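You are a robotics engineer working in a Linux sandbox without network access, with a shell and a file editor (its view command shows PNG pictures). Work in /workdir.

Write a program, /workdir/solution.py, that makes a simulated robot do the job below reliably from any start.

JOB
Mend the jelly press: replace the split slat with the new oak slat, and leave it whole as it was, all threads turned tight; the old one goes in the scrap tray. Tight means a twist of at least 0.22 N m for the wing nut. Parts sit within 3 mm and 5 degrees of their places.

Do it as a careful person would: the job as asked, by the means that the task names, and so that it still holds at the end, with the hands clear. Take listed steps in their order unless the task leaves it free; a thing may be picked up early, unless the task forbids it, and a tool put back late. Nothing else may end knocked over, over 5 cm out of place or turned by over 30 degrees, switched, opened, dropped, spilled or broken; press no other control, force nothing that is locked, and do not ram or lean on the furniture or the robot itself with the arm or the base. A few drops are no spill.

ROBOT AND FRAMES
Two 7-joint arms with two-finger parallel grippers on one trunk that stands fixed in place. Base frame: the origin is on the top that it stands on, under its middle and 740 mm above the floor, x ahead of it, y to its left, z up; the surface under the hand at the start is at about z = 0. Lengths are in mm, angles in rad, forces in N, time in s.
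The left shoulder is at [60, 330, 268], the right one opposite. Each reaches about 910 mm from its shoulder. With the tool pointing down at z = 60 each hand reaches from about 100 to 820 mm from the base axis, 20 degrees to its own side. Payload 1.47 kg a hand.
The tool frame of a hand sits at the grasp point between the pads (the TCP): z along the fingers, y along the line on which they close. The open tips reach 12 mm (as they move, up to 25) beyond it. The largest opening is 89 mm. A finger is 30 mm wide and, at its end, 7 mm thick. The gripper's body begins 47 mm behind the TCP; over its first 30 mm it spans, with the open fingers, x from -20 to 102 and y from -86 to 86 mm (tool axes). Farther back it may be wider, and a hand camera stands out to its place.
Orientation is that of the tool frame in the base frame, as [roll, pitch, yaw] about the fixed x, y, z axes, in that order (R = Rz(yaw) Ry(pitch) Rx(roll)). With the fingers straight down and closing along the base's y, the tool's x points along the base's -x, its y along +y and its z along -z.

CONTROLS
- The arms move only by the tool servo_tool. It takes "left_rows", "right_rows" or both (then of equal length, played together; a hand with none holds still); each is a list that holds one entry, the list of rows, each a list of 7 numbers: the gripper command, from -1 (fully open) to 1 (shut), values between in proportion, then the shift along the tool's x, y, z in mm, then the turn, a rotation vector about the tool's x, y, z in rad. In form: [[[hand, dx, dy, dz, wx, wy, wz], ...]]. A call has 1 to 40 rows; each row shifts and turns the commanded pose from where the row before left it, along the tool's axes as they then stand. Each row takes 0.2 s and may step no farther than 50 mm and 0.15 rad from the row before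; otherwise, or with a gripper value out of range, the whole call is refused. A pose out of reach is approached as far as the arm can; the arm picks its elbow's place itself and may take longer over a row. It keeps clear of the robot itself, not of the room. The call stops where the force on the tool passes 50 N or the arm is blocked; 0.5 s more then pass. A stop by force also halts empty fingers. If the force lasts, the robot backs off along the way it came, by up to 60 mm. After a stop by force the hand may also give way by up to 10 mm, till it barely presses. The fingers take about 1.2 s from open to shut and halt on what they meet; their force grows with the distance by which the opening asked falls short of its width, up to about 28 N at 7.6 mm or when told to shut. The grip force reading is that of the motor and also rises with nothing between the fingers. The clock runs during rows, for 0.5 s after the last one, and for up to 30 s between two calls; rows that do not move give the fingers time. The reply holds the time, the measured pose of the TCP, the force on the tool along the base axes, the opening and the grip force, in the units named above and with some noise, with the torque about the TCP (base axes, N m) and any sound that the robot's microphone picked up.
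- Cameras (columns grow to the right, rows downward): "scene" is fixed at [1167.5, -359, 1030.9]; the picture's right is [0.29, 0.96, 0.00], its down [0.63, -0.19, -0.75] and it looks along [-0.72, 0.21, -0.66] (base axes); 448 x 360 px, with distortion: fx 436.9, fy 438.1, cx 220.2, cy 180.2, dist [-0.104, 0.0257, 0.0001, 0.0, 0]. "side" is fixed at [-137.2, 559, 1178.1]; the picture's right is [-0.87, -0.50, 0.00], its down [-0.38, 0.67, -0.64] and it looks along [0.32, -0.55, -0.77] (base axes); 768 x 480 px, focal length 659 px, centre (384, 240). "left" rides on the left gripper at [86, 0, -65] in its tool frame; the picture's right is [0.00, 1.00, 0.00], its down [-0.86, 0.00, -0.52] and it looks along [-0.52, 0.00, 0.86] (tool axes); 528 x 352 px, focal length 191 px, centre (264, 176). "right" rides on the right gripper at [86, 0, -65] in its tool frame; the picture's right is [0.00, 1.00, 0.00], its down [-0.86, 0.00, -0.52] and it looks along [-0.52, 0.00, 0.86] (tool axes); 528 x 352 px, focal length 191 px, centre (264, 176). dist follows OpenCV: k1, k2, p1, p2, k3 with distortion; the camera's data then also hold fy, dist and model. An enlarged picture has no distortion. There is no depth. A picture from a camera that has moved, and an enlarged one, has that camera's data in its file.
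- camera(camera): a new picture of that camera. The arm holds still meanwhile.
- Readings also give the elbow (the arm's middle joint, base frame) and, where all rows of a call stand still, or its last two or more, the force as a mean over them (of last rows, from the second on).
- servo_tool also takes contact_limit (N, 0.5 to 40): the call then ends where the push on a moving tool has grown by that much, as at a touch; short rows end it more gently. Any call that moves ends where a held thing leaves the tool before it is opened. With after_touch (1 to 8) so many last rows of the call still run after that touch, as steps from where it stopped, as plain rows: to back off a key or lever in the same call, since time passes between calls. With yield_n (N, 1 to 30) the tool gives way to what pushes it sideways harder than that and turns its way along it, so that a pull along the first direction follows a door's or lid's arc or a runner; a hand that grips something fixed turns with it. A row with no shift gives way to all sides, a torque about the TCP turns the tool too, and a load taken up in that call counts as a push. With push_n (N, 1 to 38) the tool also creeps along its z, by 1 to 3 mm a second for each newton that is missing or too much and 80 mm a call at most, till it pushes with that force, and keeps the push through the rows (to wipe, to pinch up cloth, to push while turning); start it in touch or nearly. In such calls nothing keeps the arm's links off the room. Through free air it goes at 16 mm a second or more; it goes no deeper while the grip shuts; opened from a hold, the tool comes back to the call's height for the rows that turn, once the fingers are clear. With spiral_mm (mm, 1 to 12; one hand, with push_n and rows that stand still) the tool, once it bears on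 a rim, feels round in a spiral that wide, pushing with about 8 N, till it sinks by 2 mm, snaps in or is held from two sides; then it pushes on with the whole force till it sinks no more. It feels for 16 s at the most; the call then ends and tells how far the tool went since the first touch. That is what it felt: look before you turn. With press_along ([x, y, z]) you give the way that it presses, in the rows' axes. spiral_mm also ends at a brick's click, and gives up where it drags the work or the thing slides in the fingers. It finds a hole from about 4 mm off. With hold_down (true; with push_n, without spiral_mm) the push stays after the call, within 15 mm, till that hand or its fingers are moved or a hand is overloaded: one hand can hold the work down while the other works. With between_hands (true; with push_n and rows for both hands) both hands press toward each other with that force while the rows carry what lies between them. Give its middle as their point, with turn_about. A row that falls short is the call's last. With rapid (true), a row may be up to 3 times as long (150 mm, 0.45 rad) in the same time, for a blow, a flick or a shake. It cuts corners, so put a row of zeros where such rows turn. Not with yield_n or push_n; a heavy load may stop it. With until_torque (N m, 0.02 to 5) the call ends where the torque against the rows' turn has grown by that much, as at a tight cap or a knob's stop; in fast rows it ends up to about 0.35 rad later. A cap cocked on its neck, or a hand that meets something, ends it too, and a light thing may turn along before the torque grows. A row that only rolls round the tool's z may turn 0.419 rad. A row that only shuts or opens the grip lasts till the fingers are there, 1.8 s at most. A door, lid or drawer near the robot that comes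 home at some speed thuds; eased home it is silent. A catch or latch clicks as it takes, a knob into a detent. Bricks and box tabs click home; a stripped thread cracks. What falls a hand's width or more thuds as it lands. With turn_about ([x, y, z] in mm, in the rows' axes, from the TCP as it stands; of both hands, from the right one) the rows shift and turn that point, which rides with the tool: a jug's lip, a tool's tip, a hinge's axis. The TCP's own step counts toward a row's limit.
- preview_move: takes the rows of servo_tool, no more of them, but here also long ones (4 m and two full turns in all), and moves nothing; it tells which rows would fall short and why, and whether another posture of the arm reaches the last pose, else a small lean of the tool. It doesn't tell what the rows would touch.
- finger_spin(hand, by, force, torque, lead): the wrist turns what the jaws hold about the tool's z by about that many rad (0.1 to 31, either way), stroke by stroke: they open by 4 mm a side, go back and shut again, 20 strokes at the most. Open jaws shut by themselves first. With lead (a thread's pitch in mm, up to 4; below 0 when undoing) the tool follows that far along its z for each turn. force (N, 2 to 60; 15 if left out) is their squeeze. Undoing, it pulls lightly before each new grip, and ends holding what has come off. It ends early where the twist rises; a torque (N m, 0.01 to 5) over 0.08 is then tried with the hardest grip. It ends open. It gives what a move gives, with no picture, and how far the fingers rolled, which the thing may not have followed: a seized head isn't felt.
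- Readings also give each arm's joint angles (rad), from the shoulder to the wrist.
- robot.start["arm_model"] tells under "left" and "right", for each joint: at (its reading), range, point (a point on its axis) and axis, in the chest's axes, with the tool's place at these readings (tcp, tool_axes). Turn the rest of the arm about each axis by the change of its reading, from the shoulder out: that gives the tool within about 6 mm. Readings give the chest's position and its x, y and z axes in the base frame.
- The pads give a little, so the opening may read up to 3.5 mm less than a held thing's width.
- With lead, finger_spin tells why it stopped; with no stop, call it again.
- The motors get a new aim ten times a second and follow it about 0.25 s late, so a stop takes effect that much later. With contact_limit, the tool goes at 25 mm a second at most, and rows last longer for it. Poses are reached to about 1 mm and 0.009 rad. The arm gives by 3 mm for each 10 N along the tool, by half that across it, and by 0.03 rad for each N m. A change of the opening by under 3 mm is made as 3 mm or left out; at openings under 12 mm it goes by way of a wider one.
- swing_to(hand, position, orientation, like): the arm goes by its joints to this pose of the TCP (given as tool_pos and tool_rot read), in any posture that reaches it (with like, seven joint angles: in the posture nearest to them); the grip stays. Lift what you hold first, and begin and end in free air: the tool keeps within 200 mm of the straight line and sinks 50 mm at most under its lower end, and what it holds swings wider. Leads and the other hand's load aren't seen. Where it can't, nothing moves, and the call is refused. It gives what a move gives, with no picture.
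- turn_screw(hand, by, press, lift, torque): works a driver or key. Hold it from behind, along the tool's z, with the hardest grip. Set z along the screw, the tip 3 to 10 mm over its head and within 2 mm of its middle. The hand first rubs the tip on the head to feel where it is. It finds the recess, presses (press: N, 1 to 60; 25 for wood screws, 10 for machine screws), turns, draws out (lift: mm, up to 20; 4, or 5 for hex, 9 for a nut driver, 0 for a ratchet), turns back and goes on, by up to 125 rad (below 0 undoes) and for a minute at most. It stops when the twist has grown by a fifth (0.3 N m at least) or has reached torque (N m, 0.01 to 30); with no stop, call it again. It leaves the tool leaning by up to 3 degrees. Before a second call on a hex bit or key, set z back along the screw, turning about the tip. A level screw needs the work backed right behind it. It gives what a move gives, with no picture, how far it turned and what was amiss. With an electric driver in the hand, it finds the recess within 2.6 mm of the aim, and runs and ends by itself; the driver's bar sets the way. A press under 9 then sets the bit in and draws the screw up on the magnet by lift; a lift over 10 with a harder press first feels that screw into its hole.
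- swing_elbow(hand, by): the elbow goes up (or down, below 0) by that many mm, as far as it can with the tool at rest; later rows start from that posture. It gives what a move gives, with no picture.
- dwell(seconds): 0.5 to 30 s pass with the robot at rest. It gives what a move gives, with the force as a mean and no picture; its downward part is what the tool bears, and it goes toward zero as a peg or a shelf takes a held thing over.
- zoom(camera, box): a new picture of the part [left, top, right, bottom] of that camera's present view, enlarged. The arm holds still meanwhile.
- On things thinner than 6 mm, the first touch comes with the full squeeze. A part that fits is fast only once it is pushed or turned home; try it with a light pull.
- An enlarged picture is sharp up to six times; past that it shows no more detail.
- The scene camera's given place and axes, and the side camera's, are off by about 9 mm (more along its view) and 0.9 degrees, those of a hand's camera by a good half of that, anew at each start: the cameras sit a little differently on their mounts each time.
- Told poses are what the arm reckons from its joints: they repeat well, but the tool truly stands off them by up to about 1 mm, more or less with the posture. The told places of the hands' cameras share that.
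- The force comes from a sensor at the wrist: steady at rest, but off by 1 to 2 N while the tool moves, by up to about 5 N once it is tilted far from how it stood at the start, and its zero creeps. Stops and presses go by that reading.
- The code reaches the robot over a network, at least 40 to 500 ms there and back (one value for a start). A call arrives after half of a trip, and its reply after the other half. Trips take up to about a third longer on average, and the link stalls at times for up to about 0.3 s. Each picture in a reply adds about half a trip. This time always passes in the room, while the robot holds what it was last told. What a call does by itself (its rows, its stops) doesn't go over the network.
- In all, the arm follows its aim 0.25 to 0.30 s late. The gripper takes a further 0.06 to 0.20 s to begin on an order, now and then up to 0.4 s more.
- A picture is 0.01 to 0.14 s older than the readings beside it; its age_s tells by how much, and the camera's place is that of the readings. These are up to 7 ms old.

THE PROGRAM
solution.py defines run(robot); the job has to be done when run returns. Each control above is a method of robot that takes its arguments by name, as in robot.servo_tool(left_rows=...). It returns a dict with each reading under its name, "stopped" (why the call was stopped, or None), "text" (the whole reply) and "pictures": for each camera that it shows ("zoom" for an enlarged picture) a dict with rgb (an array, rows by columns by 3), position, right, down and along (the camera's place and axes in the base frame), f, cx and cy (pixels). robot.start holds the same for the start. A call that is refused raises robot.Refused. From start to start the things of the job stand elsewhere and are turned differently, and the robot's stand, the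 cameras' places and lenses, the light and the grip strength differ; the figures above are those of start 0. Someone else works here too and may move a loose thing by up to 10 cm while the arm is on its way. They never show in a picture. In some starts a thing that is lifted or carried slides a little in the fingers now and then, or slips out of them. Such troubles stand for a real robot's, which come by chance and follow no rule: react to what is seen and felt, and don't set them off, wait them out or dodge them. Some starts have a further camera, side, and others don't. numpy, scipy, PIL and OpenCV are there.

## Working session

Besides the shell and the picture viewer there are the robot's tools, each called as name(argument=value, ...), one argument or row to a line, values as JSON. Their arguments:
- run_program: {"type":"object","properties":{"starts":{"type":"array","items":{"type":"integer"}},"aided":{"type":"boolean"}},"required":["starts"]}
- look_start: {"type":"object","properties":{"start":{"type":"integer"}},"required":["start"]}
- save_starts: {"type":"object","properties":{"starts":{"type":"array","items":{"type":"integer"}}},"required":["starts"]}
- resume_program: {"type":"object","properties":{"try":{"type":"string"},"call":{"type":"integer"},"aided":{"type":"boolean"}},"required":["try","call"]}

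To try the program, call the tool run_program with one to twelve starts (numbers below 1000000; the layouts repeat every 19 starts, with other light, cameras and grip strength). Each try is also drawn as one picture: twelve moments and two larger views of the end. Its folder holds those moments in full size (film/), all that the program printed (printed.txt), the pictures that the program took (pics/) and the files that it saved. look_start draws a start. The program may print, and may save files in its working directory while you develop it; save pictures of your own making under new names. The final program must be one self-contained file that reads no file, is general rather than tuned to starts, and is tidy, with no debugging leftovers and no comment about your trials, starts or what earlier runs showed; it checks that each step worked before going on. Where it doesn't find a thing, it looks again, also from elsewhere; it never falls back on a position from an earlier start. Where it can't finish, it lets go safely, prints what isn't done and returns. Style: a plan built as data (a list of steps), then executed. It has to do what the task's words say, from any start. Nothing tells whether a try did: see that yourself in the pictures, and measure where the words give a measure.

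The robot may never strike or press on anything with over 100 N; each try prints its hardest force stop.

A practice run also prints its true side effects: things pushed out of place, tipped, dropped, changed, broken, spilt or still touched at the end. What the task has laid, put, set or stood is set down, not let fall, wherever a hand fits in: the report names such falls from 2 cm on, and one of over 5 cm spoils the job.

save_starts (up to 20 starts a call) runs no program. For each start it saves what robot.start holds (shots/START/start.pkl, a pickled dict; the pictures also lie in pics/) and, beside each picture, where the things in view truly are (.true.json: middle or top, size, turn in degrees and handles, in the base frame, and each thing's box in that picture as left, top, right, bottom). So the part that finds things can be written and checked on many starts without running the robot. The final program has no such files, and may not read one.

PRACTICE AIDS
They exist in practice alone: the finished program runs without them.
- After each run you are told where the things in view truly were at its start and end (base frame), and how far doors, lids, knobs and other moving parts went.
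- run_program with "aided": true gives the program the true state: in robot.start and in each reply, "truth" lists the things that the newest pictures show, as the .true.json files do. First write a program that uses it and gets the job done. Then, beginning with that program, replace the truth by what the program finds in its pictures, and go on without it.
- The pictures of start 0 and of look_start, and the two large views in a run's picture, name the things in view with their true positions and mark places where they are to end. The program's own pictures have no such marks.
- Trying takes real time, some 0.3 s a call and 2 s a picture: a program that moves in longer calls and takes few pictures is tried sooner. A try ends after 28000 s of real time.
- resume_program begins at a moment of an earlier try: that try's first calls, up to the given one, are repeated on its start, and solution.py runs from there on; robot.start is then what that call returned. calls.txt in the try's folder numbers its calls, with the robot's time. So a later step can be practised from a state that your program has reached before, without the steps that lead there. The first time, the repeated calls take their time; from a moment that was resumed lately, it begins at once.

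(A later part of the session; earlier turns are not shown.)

run_program(
  starts=[1,2,3,4,5,6,7,8],
  aided=true,
)

```text
start 1: the program ran to its end; ended at 67 s after 42 calls; force stops 0; side effects: none; picture: runs/013_start1/film.png
truly, at the start (base frame, mm): jelly press base middle [375.0, -82.0, 109.0], turned -113.0 degrees; oak slat middle [311.0, -332.0, 52.0], turned -89.0 degrees; oak slat middle [331.0, -92.0, 68.0], turned -77.0 degrees; oak slat middle [345.0, -117.0, 68.0], turned -41.0 degrees; oak slat middle [371.0, -128.0, 68.0], turned -5.0 degrees; oak slat middle [399.0, -122.0, 68.0], turned 31.0 degrees; oak slat middle [418.0, -100.0, 68.0], turned 67.0 degrees; oak slat middle [420.0, -72.0, 68.0], turned 103.0 degrees; oak slat middle [406.0, -47.0, 68.0], turned 139.0 degrees; oak slat middle [379.0, -36.0, 68.0], turned 175.0 degrees; oak slat middle [352.0, -43.0, 68.0], turned -149.0 degrees; cage hoop middle [375.0, -82.0, 104.0], turned -113.0 degrees; filling collar middle [375.0, -82.0, 123.0], turned -113.0 degrees; press yoke middle [375.0, -82.0, 183.0], turned -113.0 degrees; wing nut middle [410.0, -2.0, 202.0], turned -113.0 degrees; wing nut middle [341.0, -162.0, 202.0], turned -113.0 degrees
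truly, at the end (base frame, mm): jelly press base middle [375.0, -82.0, 109.0], turned -113.0 degrees; oak slat middle [349.0, -344.0, 37.0], turned -79.0 degrees; oak slat middle [331.0, -92.0, 68.0], turned -77.0 degrees; oak slat middle [371.0, -128.0, 68.0], turned -5.0 degrees; oak slat middle [399.0, -122.0, 68.0], turned 31.0 degrees; oak slat middle [418.0, -100.0, 68.0], turned 67.0 degrees; oak slat middle [420.0, -72.0, 68.0], turned 103.0 degrees; oak slat middle [406.0, -47.0, 68.0], turned 139.0 degrees; oak slat middle [379.0, -36.0, 68.0], turned 175.0 degrees; oak slat middle [352.0, -43.0, 68.0], turned -149.0 degrees; cage hoop middle [375.0, -82.0, 104.0], turned -113.0 degrees; filling collar middle [375.0, -82.0, 123.0], turned -113.0 degrees; press yoke middle [375.0, -82.0, 183.0], turned -113.0 degrees; wing nut middle [410.0, -2.0, 202.0], turned -113.0 degrees; wing nut middle [341.0, -162.0, 202.0], turned -113.0 degrees; split slat middle [333.0, -64.0, 68.0], turned -113.0 degrees
start [375. -82. 109.] -113.0 [311.0, -332.0, 52.0] -89.0 []
near [311.0, -332.0, 52.0] -89.0 [] [[375.0, -82.0, 109.0]]
t 15.0 k 0 z 129.4 inhand [ 0.41 -0.52 47.4 ] tilt 0 at [310.0, -332.0, 82.0] w 8.0 None []
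go [ 309.5 -330.5  115.2] yaw -89.0 F [-0.1, 0.2, 0.5] T [-0.01, 0.0, 0.01] w 8.0 27.8 J7 -1.196 stopped in row 10 (right hand): the force on the tool changed by as much as

start 2: the program ran to its end; ended at 69 s after 42 calls; force stops 0; side effects: none; picture: runs/013_start2/film.png
truly, at the start (base frame, mm): jelly press base middle [289.0, -9.0, 109.0], turned -111.0 degrees; oak slat middle [196.0, -220.0, 52.0], turned -94.0 degrees; oak slat middle [245.0, -21.0, 68.0], turned -75.0 degrees; oak slat middle [286.0, -55.0, 68.0], turned -3.0 degrees; oak slat middle [314.0, -48.0, 68.0], turned 33.0 degrees; oak slat middle [332.0, -26.0, 68.0], turned 69.0 degrees; oak slat middle [334.0, 3.0, 68.0], turned 105.0 degrees; oak slat middle [318.0, 26.0, 68.0], turned 141.0 degrees; oak slat middle [292.0, 37.0, 68.0], turned 177.0 degrees; oak slat middle [264.0, 30.0, 68.0], turned -147.0 degrees; cage hoop middle [289.0, -9.0, 104.0], turned -111.0 degrees; filling collar middle [289.0, -9.0, 123.0], turned -111.0 degrees; press yoke middle [289.0, -9.0, 183.0], turned -111.0 degrees; wing nut middle [321.0, 72.0, 202.0], turned -111.0 degrees; wing nut middle [257.0, -90.0, 202.0], turned -111.0 degrees; split slat middle [246.0, 8.0, 68.0], turned -111.0 degrees
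truly, at the end (base frame, mm): jelly press base middle [289.0, -9.0, 109.0], turned -111.0 degrees; oak slat middle [196.0, -219.0, 52.0], turned -94.0 degrees; oak slat middle [245.0, -21.0, 68.0], turned -75.0 degrees; oak slat middle [287.0, -55.0, 68.0], turned -3.0 degrees; oak slat middle [314.0, -48.0, 68.0], turned 33.0 degrees; oak slat middle [332.0, -26.0, 68.0], turned 69.0 degrees; oak slat middle [334.0, 3.0, 68.0], turned 105.0 degrees; oak slat middle [318.0, 26.0, 68.0], turned 141.0 degrees; oak slat middle [292.0, 37.0, 68.0], turned 177.0 degrees; oak slat middle [264.0, 30.0, 68.0], turned -147.0 degrees; cage hoop middle [289.0, -9.0, 104.0], turned -111.0 degrees; filling collar middle [289.0, -9.0, 123.0], turned -111.0 degrees; press yoke middle [289.0, -9.0, 183.0], turned -111.0 degrees; wing nut middle [321.0, 72.0, 202.0], turned -111.0 degrees; wing nut middle [258.0, -90.0, 202.0], turned -111.0 degrees; split slat middle [246.0, 8.0, 68.0], turned -111.0 degrees
start [289.  -9. 109.] -111.0 [196.0, -220.0, 52.0] -94.0 []
near [196.0, -220.0, 52.0] -94.0 [] [[289.0, -9.0, 109.0]]
t 15.4 k 0 z 130.6 inhand [ 0.31  0.06 47.6 ] tilt 0 at [196.0, -220.0, 83.0] w 8.0 None []
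t 28.6 k 1 z 320.5 inhand [-0.32 -0.3  50.5 ] tilt 0 at [196.0, -220.0, 270.0] w 8.0 None []
t 43.4 k 2 z 200.8 inhand [ 0.37 -0.37 52.8 ] tilt 0 at [197.0, -218.0, 148.0] w 8.0 None []
go [ 197.8 -218.2  120. ] yaw -94.1 F [0.1, -0.5, 0.4] T [-0.02, 0.05, 0.0] w 8.0 28.5 J7 -0.396 stopped in row 8 (right hand): the force on the tool changed by as much as

start 3: the program ran to its end; ended at 71 s after 42 calls; force stops 0; side effects: none; picture: runs/013_start3/film.png
truly, at the start (base frame, mm): jelly press base middle [278.0, 91.0, 109.0], turned -72.0 degrees; oak slat middle [207.0, -158.0, 52.0], turned -90.0 degrees; oak slat middle [250.0, 54.0, 68.0], turned -36.0 degrees; oak slat middle [277.0, 45.0, 68.0], turned 0.0 degrees; oak slat middle [305.0, 54.0, 68.0], turned 36.0 degrees; oak slat middle [321.0, 77.0, 68.0], turned 72.0 degrees; oak slat middle [322.0, 105.0, 68.0], turned 108.0 degrees; oak slat middle [305.0, 128.0, 68.0], turned 144.0 degrees; oak slat middle [278.0, 137.0, 68.0], turned 180.0 degrees; oak slat middle [234.0, 106.0, 68.0], turned -108.0 degrees; cage hoop middle [278.0, 91.0, 104.0], turned -72.0 degrees; filling collar middle [278.0, 91.0, 123.0], turned -72.0 degrees; press yoke middle [278.0, 91.0, 183.0], turned -72.0 degrees; wing nut middle [252.0, 174.0, 202.0], turned -72.0 degrees; wing nut middle [304.0, 8.0, 202.0], turned -72.0 degrees; split slat middle [234.0, 77.0, 68.0], turned -72.0 degrees
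truly, at the end (base frame, mm): jelly press base middle [278.0, 91.0, 109.0], turned -72.0 degrees; oak slat middle [207.0, -157.0, 52.0], turned -89.0 degrees; oak slat middle [250.0, 54.0, 68.0], turned -36.0 degrees; oak slat middle [305.0, 54.0, 68.0], turned 36.0 degrees; oak slat middle [321.0, 77.0, 68.0], turned 72.0 degrees; oak slat middle [322.0, 105.0, 68.0], turned 108.0 degrees; oak slat middle [305.0, 128.0, 68.0], turned 144.0 degrees; oak slat middle [278.0, 137.0, 68.0], turned 180.0 degrees; oak slat middle [234.0, 106.0, 68.0], turned -108.0 degrees; cage hoop middle [278.0, 91.0, 104.0], turned -72.0 degrees; filling collar middle [278.0, 91.0, 123.0], turned -72.0 degrees; press yoke middle [278.0, 91.0, 183.0], turned -72.0 degrees; wing nut middle [252.0, 174.0, 202.0], turned -72.0 degrees; wing nut middle [304.0, 8.0, 202.0], turned -72.0 degrees; split slat middle [234.0, 77.0, 68.0], turned -72.0 degrees; scrap tray inside top [320.0, -219.0, 16.0], turned -90.0 degrees
start [278.  91. 109.] -72.0 [207.0, -158.0, 52.0] -90.0 []
near [207.0, -158.0, 52.0] -90.0 [[320.0, -219.0, 16.0]] [[278.0, 91.0, 109.0]]
t 15.0 k 0 z 130.4 inhand [-0.1   0.18 47.4 ] tilt 0 at [207.0, -158.0, 83.0] w 8.1 None []
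go [ 207.7 -156.7  114.8] yaw -89.8 F [0.2, -0.4, -0.1] T [0.0, 0.04, 0.0] w 8.1 28.0 J7 -1.059 stopped in row 10 (right hand): the force on the tool changed by as much as ['head pan, tilt: [0.164, 1.061]']

start 4: the program ran to its end; ended at 67 s after 42 calls; force stops 0; side effects: none; picture: runs/013_start4/film.png
truly, at the start (base frame, mm): jelly press base middle [354.0, 58.0, 109.0], turned -129.0 degrees; oak slat middle [268.0, -259.0, 52.0], turned -95.0 degrees; oak slat middle [308.0, 61.0, 68.0], turned -93.0 degrees; oak slat middle [315.0, 33.0, 68.0], turned -57.0 degrees; oak slat middle [337.0, 15.0, 68.0], turned -21.0 degrees; oak slat middle [366.0, 13.0, 68.0], turned 15.0 degrees; oak slat middle [390.0, 29.0, 68.0], turned 51.0 degrees; oak slat middle [400.0, 55.0, 68.0], turned 87.0 degrees; oak slat middle [342.0, 102.0, 68.0], turned -165.0 degrees; cage hoop middle [354.0, 58.0, 104.0], turned -129.0 degrees; filling collar middle [354.0, 58.0, 123.0], turned -129.0 degrees; press yoke middle [354.0, 58.0, 183.0], turned -129.0 degrees; wing nut middle [409.0, 125.0, 202.0], turned -129.0 degrees; wing nut middle [299.0, -9.0, 202.0], turned -129.0 degrees; split slat middle [318.0, 87.0, 68.0], turned -129.0 degrees; scrap tray inside top [374.0, -330.0, 16.0], turned -95.0 degrees
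truly, at the end (base frame, mm): jelly press base middle [354.0, 58.0, 109.0], turned -129.0 degrees; oak slat middle [266.0, -259.0, 52.0], turned -95.0 degrees; oak slat middle [308.0, 61.0, 68.0], turned -93.0 degrees; oak slat middle [315.0, 33.0, 68.0], turned -57.0 degrees; oak slat middle [337.0, 15.0, 68.0], turned -21.0 degrees; oak slat middle [366.0, 13.0, 68.0], turned 15.0 degrees; oak slat middle [390.0, 29.0, 68.0], turned 51.0 degrees; oak slat middle [400.0, 55.0, 68.0], turned 87.0 degrees; oak slat middle [342.0, 102.0, 68.0], turned -165.0 degrees; cage hoop middle [354.0, 58.0, 104.0], turned -129.0 degrees; filling collar middle [354.0, 58.0, 123.0], turned -129.0 degrees; press yoke middle [354.0, 58.0, 183.0], turned -129.0 degrees; wing nut middle [409.0, 125.0, 202.0], turned -129.0 degrees; wing nut middle [299.0, -9.0, 202.0], turned -129.0 degrees; split slat middle [318.0, 87.0, 68.0], turned -129.0 degrees; scrap tray inside top [374.0, -330.0, 16.0], turned -95.0 degrees
start [354.  58. 109.] -129.0 [268.0, -259.0, 52.0] -95.0 [[374.0, -330.0, 16.0]]
near [268.0, -259.0, 52.0] -95.0 [[374.0, -330.0, 16.0]] [[354.0, 58.0, 109.0]]
t 14.6 k 0 z 129.6 inhand [ 0.71  0.21 47.6 ] tilt 0 at [268.0, -258.0, 82.0] w 8.1 None []
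go [ 269.9 -261.2  115.2] yaw -95.1 F [-0.1, -0.2, -0.1] T [0.02, -0.01, 0.0] w 8.1 28.0 J7 -0.962 stopped in row 10 (right hand): the force on the tool changed by as much as

start 5: the program ran to its end; ended at 64 s after 42 calls; force stops 0; side effects: none; picture: runs/013_start5/film.png
truly, at the start (base frame, mm): jelly press base middle [336.0, 99.0, 109.0], turned -90.0 degrees; oak slat middle [312.0, -170.0, 52.0], turned -86.0 degrees; oak slat middle [299.0, 72.0, 68.0], turned -54.0 degrees; oak slat middle [350.0, 56.0, 68.0], turned 18.0 degrees; oak slat middle [373.0, 73.0, 68.0], turned 54.0 degrees; oak slat middle [382.0, 100.0, 68.0], turned 90.0 degrees; oak slat middle [373.0, 127.0, 68.0], turned 126.0 degrees; oak slat middle [350.0, 143.0, 68.0], turned 162.0 degrees; oak slat middle [321.0, 143.0, 68.0], turned -162.0 degrees; oak slat middle [299.0, 126.0, 68.0], turned -126.0 degrees; cage hoop middle [336.0, 99.0, 104.0], turned -90.0 degrees; filling collar middle [336.0, 99.0, 123.0], turned -90.0 degrees; press yoke middle [336.0, 99.0, 183.0], turned -90.0 degrees; wing nut middle [335.0, 186.0, 202.0], turned -90.0 degrees; wing nut middle [336.0, 12.0, 202.0], turned -90.0 degrees; split slat middle [290.0, 99.0, 68.0], turned -90.0 degrees
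truly, at the end (base frame, mm): jelly press base middle [336.0, 99.0, 109.0], turned -90.0 degrees; oak slat middle [291.0, -203.0, 23.0], turned 17.0 degrees; oak slat middle [299.0, 72.0, 68.0], turned -54.0 degrees; oak slat middle [350.0, 56.0, 68.0], turned 18.0 degrees; oak slat middle [373.0, 73.0, 68.0], turned 54.0 degrees; oak slat middle [382.0, 100.0, 68.0], turned 90.0 degrees; oak slat middle [373.0, 127.0, 68.0], turned 126.0 degrees; oak slat middle [350.0, 143.0, 68.0], turned 162.0 degrees; oak slat middle [321.0, 143.0, 68.0], turned -162.0 degrees; oak slat middle [299.0, 126.0, 68.0], turned -126.0 degrees; cage hoop middle [336.0, 99.0, 104.0], turned -90.0 degrees; filling collar middle [336.0, 99.0, 123.0], turned -90.0 degrees; press yoke middle [336.0, 99.0, 183.0], turned -90.0 degrees; wing nut middle [335.0, 186.0, 202.0], turned -90.0 degrees; wing nut middle [336.0, 12.0, 202.0], turned -90.0 degrees; split slat middle [290.0, 99.0, 68.0], turned -90.0 degrees
start [336.  99. 109.] -90.0 [312.0, -170.0, 52.0] -86.0 []
near [312.0, -170.0, 52.0] -86.0 [] [[336.0, 99.0, 109.0]]
t 13.4 k 0 z 131.2 inhand [ 1.1 -0.  49.2] tilt 0 at [312.0, -169.0, 82.0] w 8.0 None []
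go [ 312.5 -167.5  116.7] yaw -86.0 F [0.1, -0.4, 0.8] T [-0.01, 0.04, 0.01] w 8.0 28.0 J7 -1.143 stopped in row 10 (right hand): the force on the tool changed by as much as

start 6: the program ran to its end; ended at 77 s after 42 calls; force stops 0; side effects: none; picture: runs/013_start6/film.png
truly, at the start (base frame, mm): jelly press base middle [237.0, -73.0, 109.0], turned -87.0 degrees; oak slat middle [205.0, -235.0, 52.0], turned -90.0 degrees; oak slat middle [225.0, -117.0, 68.0], turned -15.0 degrees; oak slat middle [253.0, -116.0, 68.0], turned 21.0 degrees; oak slat middle [275.0, -98.0, 68.0], turned 57.0 degrees; oak slat middle [283.0, -70.0, 68.0], turned 93.0 degrees; oak slat middle [273.0, -44.0, 68.0], turned 129.0 degrees; oak slat middle [221.0, -30.0, 68.0], turned -159.0 degrees; oak slat middle [198.0, -47.0, 68.0], turned -123.0 degrees; cage hoop middle [237.0, -73.0, 104.0], turned -87.0 degrees; filling collar middle [237.0, -73.0, 123.0], turned -87.0 degrees; press yoke middle [237.0, -73.0, 183.0], turned -87.0 degrees; wing nut middle [233.0, 14.0, 202.0], turned -87.0 degrees; wing nut middle [241.0, -159.0, 202.0], turned -87.0 degrees; split slat middle [191.0, -75.0, 68.0], turned -87.0 degrees; scrap tray inside top [317.0, -297.0, 16.0], turned -90.0 degrees
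truly, at the end (base frame, mm): jelly press base middle [237.0, -73.0, 109.0], turned -87.0 degrees; oak slat middle [205.0, -234.0, 52.0], turned -90.0 degrees; oak slat middle [225.0, -117.0, 68.0], turned -15.0 degrees; oak slat middle [253.0, -116.0, 68.0], turned 21.0 degrees; oak slat middle [275.0, -98.0, 68.0], turned 57.0 degrees; oak slat middle [283.0, -70.0, 68.0], turned 93.0 degrees; oak slat middle [273.0, -44.0, 68.0], turned 129.0 degrees; oak slat middle [221.0, -30.0, 68.0], turned -159.0 degrees; oak slat middle [198.0, -47.0, 68.0], turned -123.0 degrees; cage hoop middle [237.0, -73.0, 104.0], turned -87.0 degrees; filling collar middle [237.0, -73.0, 123.0], turned -87.0 degrees; press yoke middle [237.0, -73.0, 183.0], turned -87.0 degrees; wing nut middle [233.0, 14.0, 202.0], turned -87.0 degrees; wing nut middle [241.0, -159.0, 202.0], turned -87.0 degrees; split slat middle [191.0, -75.0, 68.0], turned -87.0 degrees; scrap tray inside top [317.0, -297.0, 16.0], turned -90.0 degrees
start [237. -73. 109.] -87.0 [205.0, -235.0, 52.0] -90.0 [[317.0, -297.0, 16.0]]
near [205.0, -235.0, 52.0] -90.0 [[317.0, -297.0, 16.0]] [[237.0, -73.0, 109.0]]
t 16.9 k 0 z 129.6 inhand [ 0.1   0.73 46.6 ] tilt 0 at [205.0, -235.0, 83.0] w 8.0 None []

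start 7: the program ran to its end; ended at 38 s after 19 calls; force stops 0; side effects: none; picture: runs/013_start7/film.png
truly, at the start (base frame, mm): jelly press base middle [371.0, 90.0, 109.0], turned -77.0 degrees; oak slat middle [274.0, -224.0, 52.0], turned -96.0 degrees; oak slat middle [341.0, 56.0, 68.0], turned -41.0 degrees; oak slat middle [367.0, 45.0, 68.0], turned -5.0 degrees; oak slat middle [395.0, 51.0, 68.0], turned 31.0 degrees; oak slat middle [414.0, 72.0, 68.0], turned 67.0 degrees; oak slat middle [416.0, 101.0, 68.0], turned 103.0 degrees; oak slat middle [402.0, 125.0, 68.0], turned 139.0 degrees; oak slat middle [375.0, 136.0, 68.0], turned 175.0 degrees; oak slat middle [348.0, 130.0, 68.0], turned -149.0 degrees; oak slat middle [329.0, 108.0, 68.0], turned -113.0 degrees; cage hoop middle [371.0, 90.0, 104.0], turned -77.0 degrees; filling collar middle [371.0, 90.0, 123.0], turned -77.0 degrees; press yoke middle [371.0, 90.0, 183.0], turned -77.0 degrees; wing nut middle [352.0, 175.0, 202.0], turned -77.0 degrees; wing nut middle [391.0, 6.0, 202.0], turned -77.0 degrees
truly, at the end (base frame, mm): jelly press base middle [371.0, 90.0, 109.0], turned -77.0 degrees; oak slat middle [270.0, -286.0, 52.0], turned -96.0 degrees; oak slat middle [341.0, 56.0, 68.0], turned -41.0 degrees; oak slat middle [395.0, 51.0, 68.0], turned 31.0 degrees; oak slat middle [414.0, 72.0, 68.0], turned 67.0 degrees; oak slat middle [416.0, 101.0, 68.0], turned 103.0 degrees; oak slat middle [402.0, 125.0, 68.0], turned 139.0 degrees; oak slat middle [375.0, 136.0, 68.0], turned 175.0 degrees; oak slat middle [348.0, 130.0, 68.0], turned -149.0 degrees; oak slat middle [329.0, 108.0, 68.0], turned -113.0 degrees; cage hoop middle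 [371.0, 90.0, 104.0], turned -77.0 degrees; filling collar middle [371.0, 90.0, 123.0], turned -77.0 degrees; press yoke middle [371.0, 90.0, 183.0], turned -77.0 degrees; wing nut middle [352.0, 175.0, 202.0], turned -77.0 degrees; wing nut middle [391.0, 6.0, 202.0], turned -77.0 degrees; split slat middle [326.0, 80.0, 68.0], turned -77.0 degrees
start [371.  90. 109.] -77.0 [274.0, -224.0, 52.0] -96.0 []
near [274.0, -224.0, 52.0] -96.0 [] [[371.0, 90.0, 109.0]]
t 17.6 k 0 z 130.5 inhand [ 0.24 -0.26 50.5 ] tilt 0 at [274.0, -224.0, 80.0] w 8.0 None []
t 29.5 k 1 z 130.8 inhand [ 0.31  0.43 52.8 ] tilt 0 at [275.0, -224.0, 78.0] w 8.0 None []
go [ 273.7 -284.2  319.8] yaw -96.1 F [-0.5, 0.1, 0.2] T [-0.01, -0.07, 0.0] w 0.0 20.1 J7 -1.124 stopped in row 5 (right hand): the held thing left the tool; the commanded  ['head pan, tilt: [-0.089, 0.979]', 'heard: thud']
t 37.8 k 1 z 319.8 inhand [ -2.45  -4.18 266.79] tilt 1 at [270.0, -286.0, 53.0] w 0.0 stopped in row 5 (right hand): the held thing left the tool; the commanded pose is now the measured one ['heard: thud']

start 8: the program ran to its end; ended at 73 s after 42 calls; force stops 0; side effects: none; picture: runs/013_start8/film.png
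truly, at the start (base frame, mm): jelly press base middle [289.0, 125.0, 109.0], turned -119.0 degrees; oak slat middle [202.0, -123.0, 52.0], turned -99.0 degrees; oak slat middle [243.0, 119.0, 68.0], turned -83.0 degrees; oak slat middle [281.0, 80.0, 68.0], turned -11.0 degrees; oak slat middle [309.0, 84.0, 68.0], turned 25.0 degrees; oak slat middle [329.0, 103.0, 68.0], turned 61.0 degrees; oak slat middle [335.0, 131.0, 68.0], turned 97.0 degrees; oak slat middle [322.0, 157.0, 68.0], turned 133.0 degrees; oak slat middle [297.0, 171.0, 68.0], turned 169.0 degrees; oak slat middle [269.0, 167.0, 68.0], turned -155.0 degrees; cage hoop middle [289.0, 125.0, 104.0], turned -119.0 degrees; filling collar middle [289.0, 125.0, 123.0], turned -119.0 degrees; press yoke middle [289.0, 125.0, 183.0], turned -119.0 degrees; wing nut middle [331.0, 202.0, 202.0], turned -119.0 degrees; wing nut middle [247.0, 49.0, 202.0], turned -119.0 degrees; split slat middle [249.0, 147.0, 68.0], turned -119.0 degrees
truly, at the end (base frame, mm): jelly press base middle [289.0, 125.0, 109.0], turned -119.0 degrees; oak slat middle [203.0, -122.0, 52.0], turned -99.0 degrees; oak slat middle [243.0, 119.0, 68.0], turned -83.0 degrees; oak slat middle [281.0, 80.0, 68.0], turned -11.0 degrees; oak slat middle [309.0, 84.0, 68.0], turned 25.0 degrees; oak slat middle [329.0, 103.0, 68.0], turned 61.0 degrees; oak slat middle [335.0, 131.0, 68.0], turned 97.0 degrees; oak slat middle [322.0, 157.0, 68.0], turned 133.0 degrees; oak slat middle [297.0, 171.0, 68.0], turned 169.0 degrees; oak slat middle [269.0, 167.0, 68.0], turned -155.0 degrees; cage hoop middle [289.0, 125.0, 104.0], turned -119.0 degrees; filling collar middle [289.0, 125.0, 123.0], turned -119.0 degrees; press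 yoke middle [289.0, 125.0, 183.0], turned -119.0 degrees; wing nut middle [331.0, 202.0, 202.0], turned -119.0 degrees; wing nut middle [247.0, 49.0, 202.0], turned -119.0 degrees; split slat middle [249.0, 147.0, 68.0], turned -119.0 degrees
start [289. 125. 109.] -119.0 [202.0, -123.0, 52.0] -99.0 []
near [202.0, -123.0, 52.0] -99.0 [] [[289.0, 125.0, 109.0]]
t 15.5 k 0 z 129.9 inhand [ 0.19  0.11 47.9 ] tilt 0 at [202.0, -123.0, 82.0] w 8.1 None []
go [ 203.2 -122.   114.7] yaw -98.8 F [-0.5, 0.0, 0.3] T [-0.06, 0.03, -0.01] w 8.1 27.4 J7 -0.7 stopped in row 10 (right hand): the force on the tool changed by as much as
```

```bash
cd /workdir; ls; ls dev runs shots | head -100; cat dev/base.py
```

```text
dev
lay.py
pics
runs
shots
solution.py
start0
dev:
base.py
ex1.py
ex10.py
ex11.py
ex12.py
ex2.py
ex3.py
ex4.py
ex5.py
ex6.py
ex7.py
ex8.py
ex9.py
mont.py

runs:
002_start0
003_start0
004_start0
005_start0
006_start0
007_start0
008_start0
009_start0
010_start0
011_start0
012_start0
013_start1
013_start2
013_start3
013_start4
013_start5
013_start6
013_start7
013_start8

shots:
0
1
10
11
12
13
14
15
16
17
18
2
3
4
5
6
7
8
9
import numpy as np, cv2, pickle
from scipy.spatial.transform import Rotation as Rot
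np.set_printoptions(precision=2,suppress=True,linewidth=200)
rad=np.radians
def Rz(a):
    c,s=np.cos(a),np.sin(a); return np.array([[c,-s,0],[s,c,0],[0,0,1.]])
def Ry(a):
    c,s=np.cos(a),np.sin(a); return np.array([[c,0,s],[0,1,0],[-s,0,c]])
def Rx(a):
    c,s=np.cos(a),np.sin(a); return np.array([[1.,0,0],[0,c,-s],[0,s,c]])
DOWN=np.diag([-1.,1,-1])
def down(yaw,pitch=0.,roll=0.): return Rz(yaw)@Ry(-pitch)@Rx(roll)@DOWN
CAM=np.array([86.,0,-65])
Z=np.array([0,0,1.])
class Arm:
    def __init__(s,robot,h):
        s.r=robot; s.h=h; s.last=robot.start; s.g=1-2*s.width/89 if s.last[h+'_grip_force']<5 else 1.
        s.g=float(np.clip(s.g,-1,1))
        s.cp,s.cR=s.pose(); s.yaw=np.arctan2(-s.cR[1,0],-s.cR[0,0])
        if h=='right' and s.yaw>0.6: s.yaw-=2*np.pi
        if h=='left' and s.yaw<-0.6: s.yaw+=2*np.pi
    @property
    def width(s): return s.last[s.h+'_grip_width']
    @property
    def force(s): return np.array(s.last[s.h+'_wrist_force'])
    def pose(s):
        return np.array(s.last[s.h+'_tool_pos'],float),Rot.from_euler('xyz',s.last[s.h+'_tool_rot']).as_matrix()
    def show(s,tag=''):
        p,R=s.pose(); r=s.last; h=s.h
        yaw=np.degrees(np.arctan2(-R[1,0],-R[0,0]))
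        extra=[l for l in r['text'].split('\n') if not l.startswith(('stopped','left_','right_','chest','clock','left joints','right joints'))]
        print(tag,p,'yaw %.1f'%yaw,'F',r[h+'_wrist_force'],'T',r[h+'_ft_torque'],'w',r[h+'_grip_width'],r[h+'_grip_force'],'J7',r[h+'_joint angles'][6],(r['stopped'] or '')[:75],extra or '')
    def play(s,poses,**k):
        rows=[]; p,R=s.cp,s.cR
        for q,Q in poses:
            rows.append([s.g,*(R.T@(q-p)).tolist(),*Rot.from_matrix(R.T@Q).as_rotvec().tolist()]); p,R=q,Q
        for i in range(0,len(rows),40):
            s.last=s.r.servo_tool(**{s.h+'_rows':[rows[i:i+40]]},**k)
            if s.last['stopped']: break
        mp,mR=s.pose()
        if s.last['stopped'] or 'push_n' in k or 'yield_n' in k or np.linalg.norm(mp-p)>6: s.cp,s.cR=mp,mR
        else: s.cp,s.cR=p,R
        return s.last
    def go(s,p=None,yaw=None,pitch=0.,roll=0.,step=40,turn=.14,tag=None,hold=0,**k):
        p=s.cp.copy() if p is None else np.array(p,float)
        yaw=s.yaw if yaw is None else yaw
        tilt0=Rot.from_matrix(Rz(-s.yaw)@s.cR@DOWN).as_rotvec(); tilt1=Rot.from_matrix(Ry(-pitch)@Rx(roll)).as_rotvec()
        n=int(max(1,np.ceil(np.linalg.norm(p-s.cp)/step),np.ceil(np.hypot(yaw-s.yaw,np.linalg.norm(tilt1-tilt0))/turn)))
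        poses=[(s.cp+(p-s.cp)*t,Rz(s.yaw+(yaw-s.yaw)*t)@Rot.from_rotvec(tilt0+(tilt1-tilt0)*t).as_matrix()@DOWN) for t in np.arange(1,n+1)/n]
        poses+=poses[-1:]*hold
        y0=s.yaw; r=s.play(poses,**k); s.yaw=yaw
        if r['stopped']:
            m=np.arctan2(-s.cR[1,0],-s.cR[0,0]); mid=(y0+yaw)/2; s.yaw=mid+(m-mid+np.pi)%(2*np.pi)-np.pi
        if tag or r['stopped']: s.show(tag or 'go')
        return r
    def shift(s,d,step=40,tag=None,hold=0,**k):
        d=np.array(d,float); n=int(max(1,np.ceil(np.linalg.norm(d)/step)))
        poses=[(s.cp+d*t,s.cR) for t in np.arange(1,n+1)/n]; poses+=poses[-1:]*hold
        r=s.play(poses,**k)
        if tag or r['stopped']: s.show(tag or 'shift')
        return r
    def sync(s,a=0.5):
        p,R=s.pose(); s.cp=s.cp+a*(p-s.cp); s.cR=s.cR@Rot.from_rotvec(a*Rot.from_matrix(s.cR.T@R).as_rotvec()).as_matrix()
    def fine(s,p,yaw=None,pitch=0.,roll=0.,tol=.35,**k):
        for i in range(6):
            s.go(p,yaw,pitch,roll,**k)
            if np.linalg.norm((s.pose()[0]-p)[:2])<tol and i: break
            s.sync(.6)
    def spin(s,a,dz=0,turn=.4,tag=None,**k):
        n=int(np.ceil(abs(a)/turn)); y0=s.yaw
        r=s.play([(s.cp+Z*dz*t,Rz(a*t)@s.cR) for t in np.arange(1,n+1)/n],**k); s.yaw+=a
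        if r['stopped']:
            m=np.arctan2(-s.cR[1,0],-s.cR[0,0]); mid=y0+a/2; s.yaw=mid+(m-mid+np.pi)%(2*np.pi)-np.pi
        if tag or r['stopped']: s.show(tag or 'spin')
        return r
    def grip(s,w,tag=None):
        s.g=float(np.clip(1-2*w/89.,-1,1)); r=s.play([(s.cp,s.cR)])
        if tag: s.show(tag)
        return r
    def zoom_at(s,P,half):
        p,R=s.pose()
        d=R.T@(np.array(P)-p)-CAM; z=d@[-.52,0,.8542]
        u=264+191.3*d[1]/z; v=176+191.3*(d@[-.8542,0,-.52])/z; hw=min(176,max(half*191.3/z,29.4))
        u=np.clip(u,hw*1.5,528-hw*1.5); v=np.clip(v,hw,352-hw)
        r=s.r.zoom(camera=s.h,box=[int(round(b)) for b in (u-hw*1.5,v-hw,u+hw*1.5,v+hw)])
        s.truth=r.get('truth')
        return r['pictures']['zoom']
def truth(robot,*names,cam='side'):
    r=robot.camera(camera=cam)
    L=[t for t in r['truth'] if t['name'] in names]
    for t in L: print('   TRUE',t['name'],t['centre'],t['yaw'],'tilt',t['tilt'],t['foot_top_z'])
    return L
```

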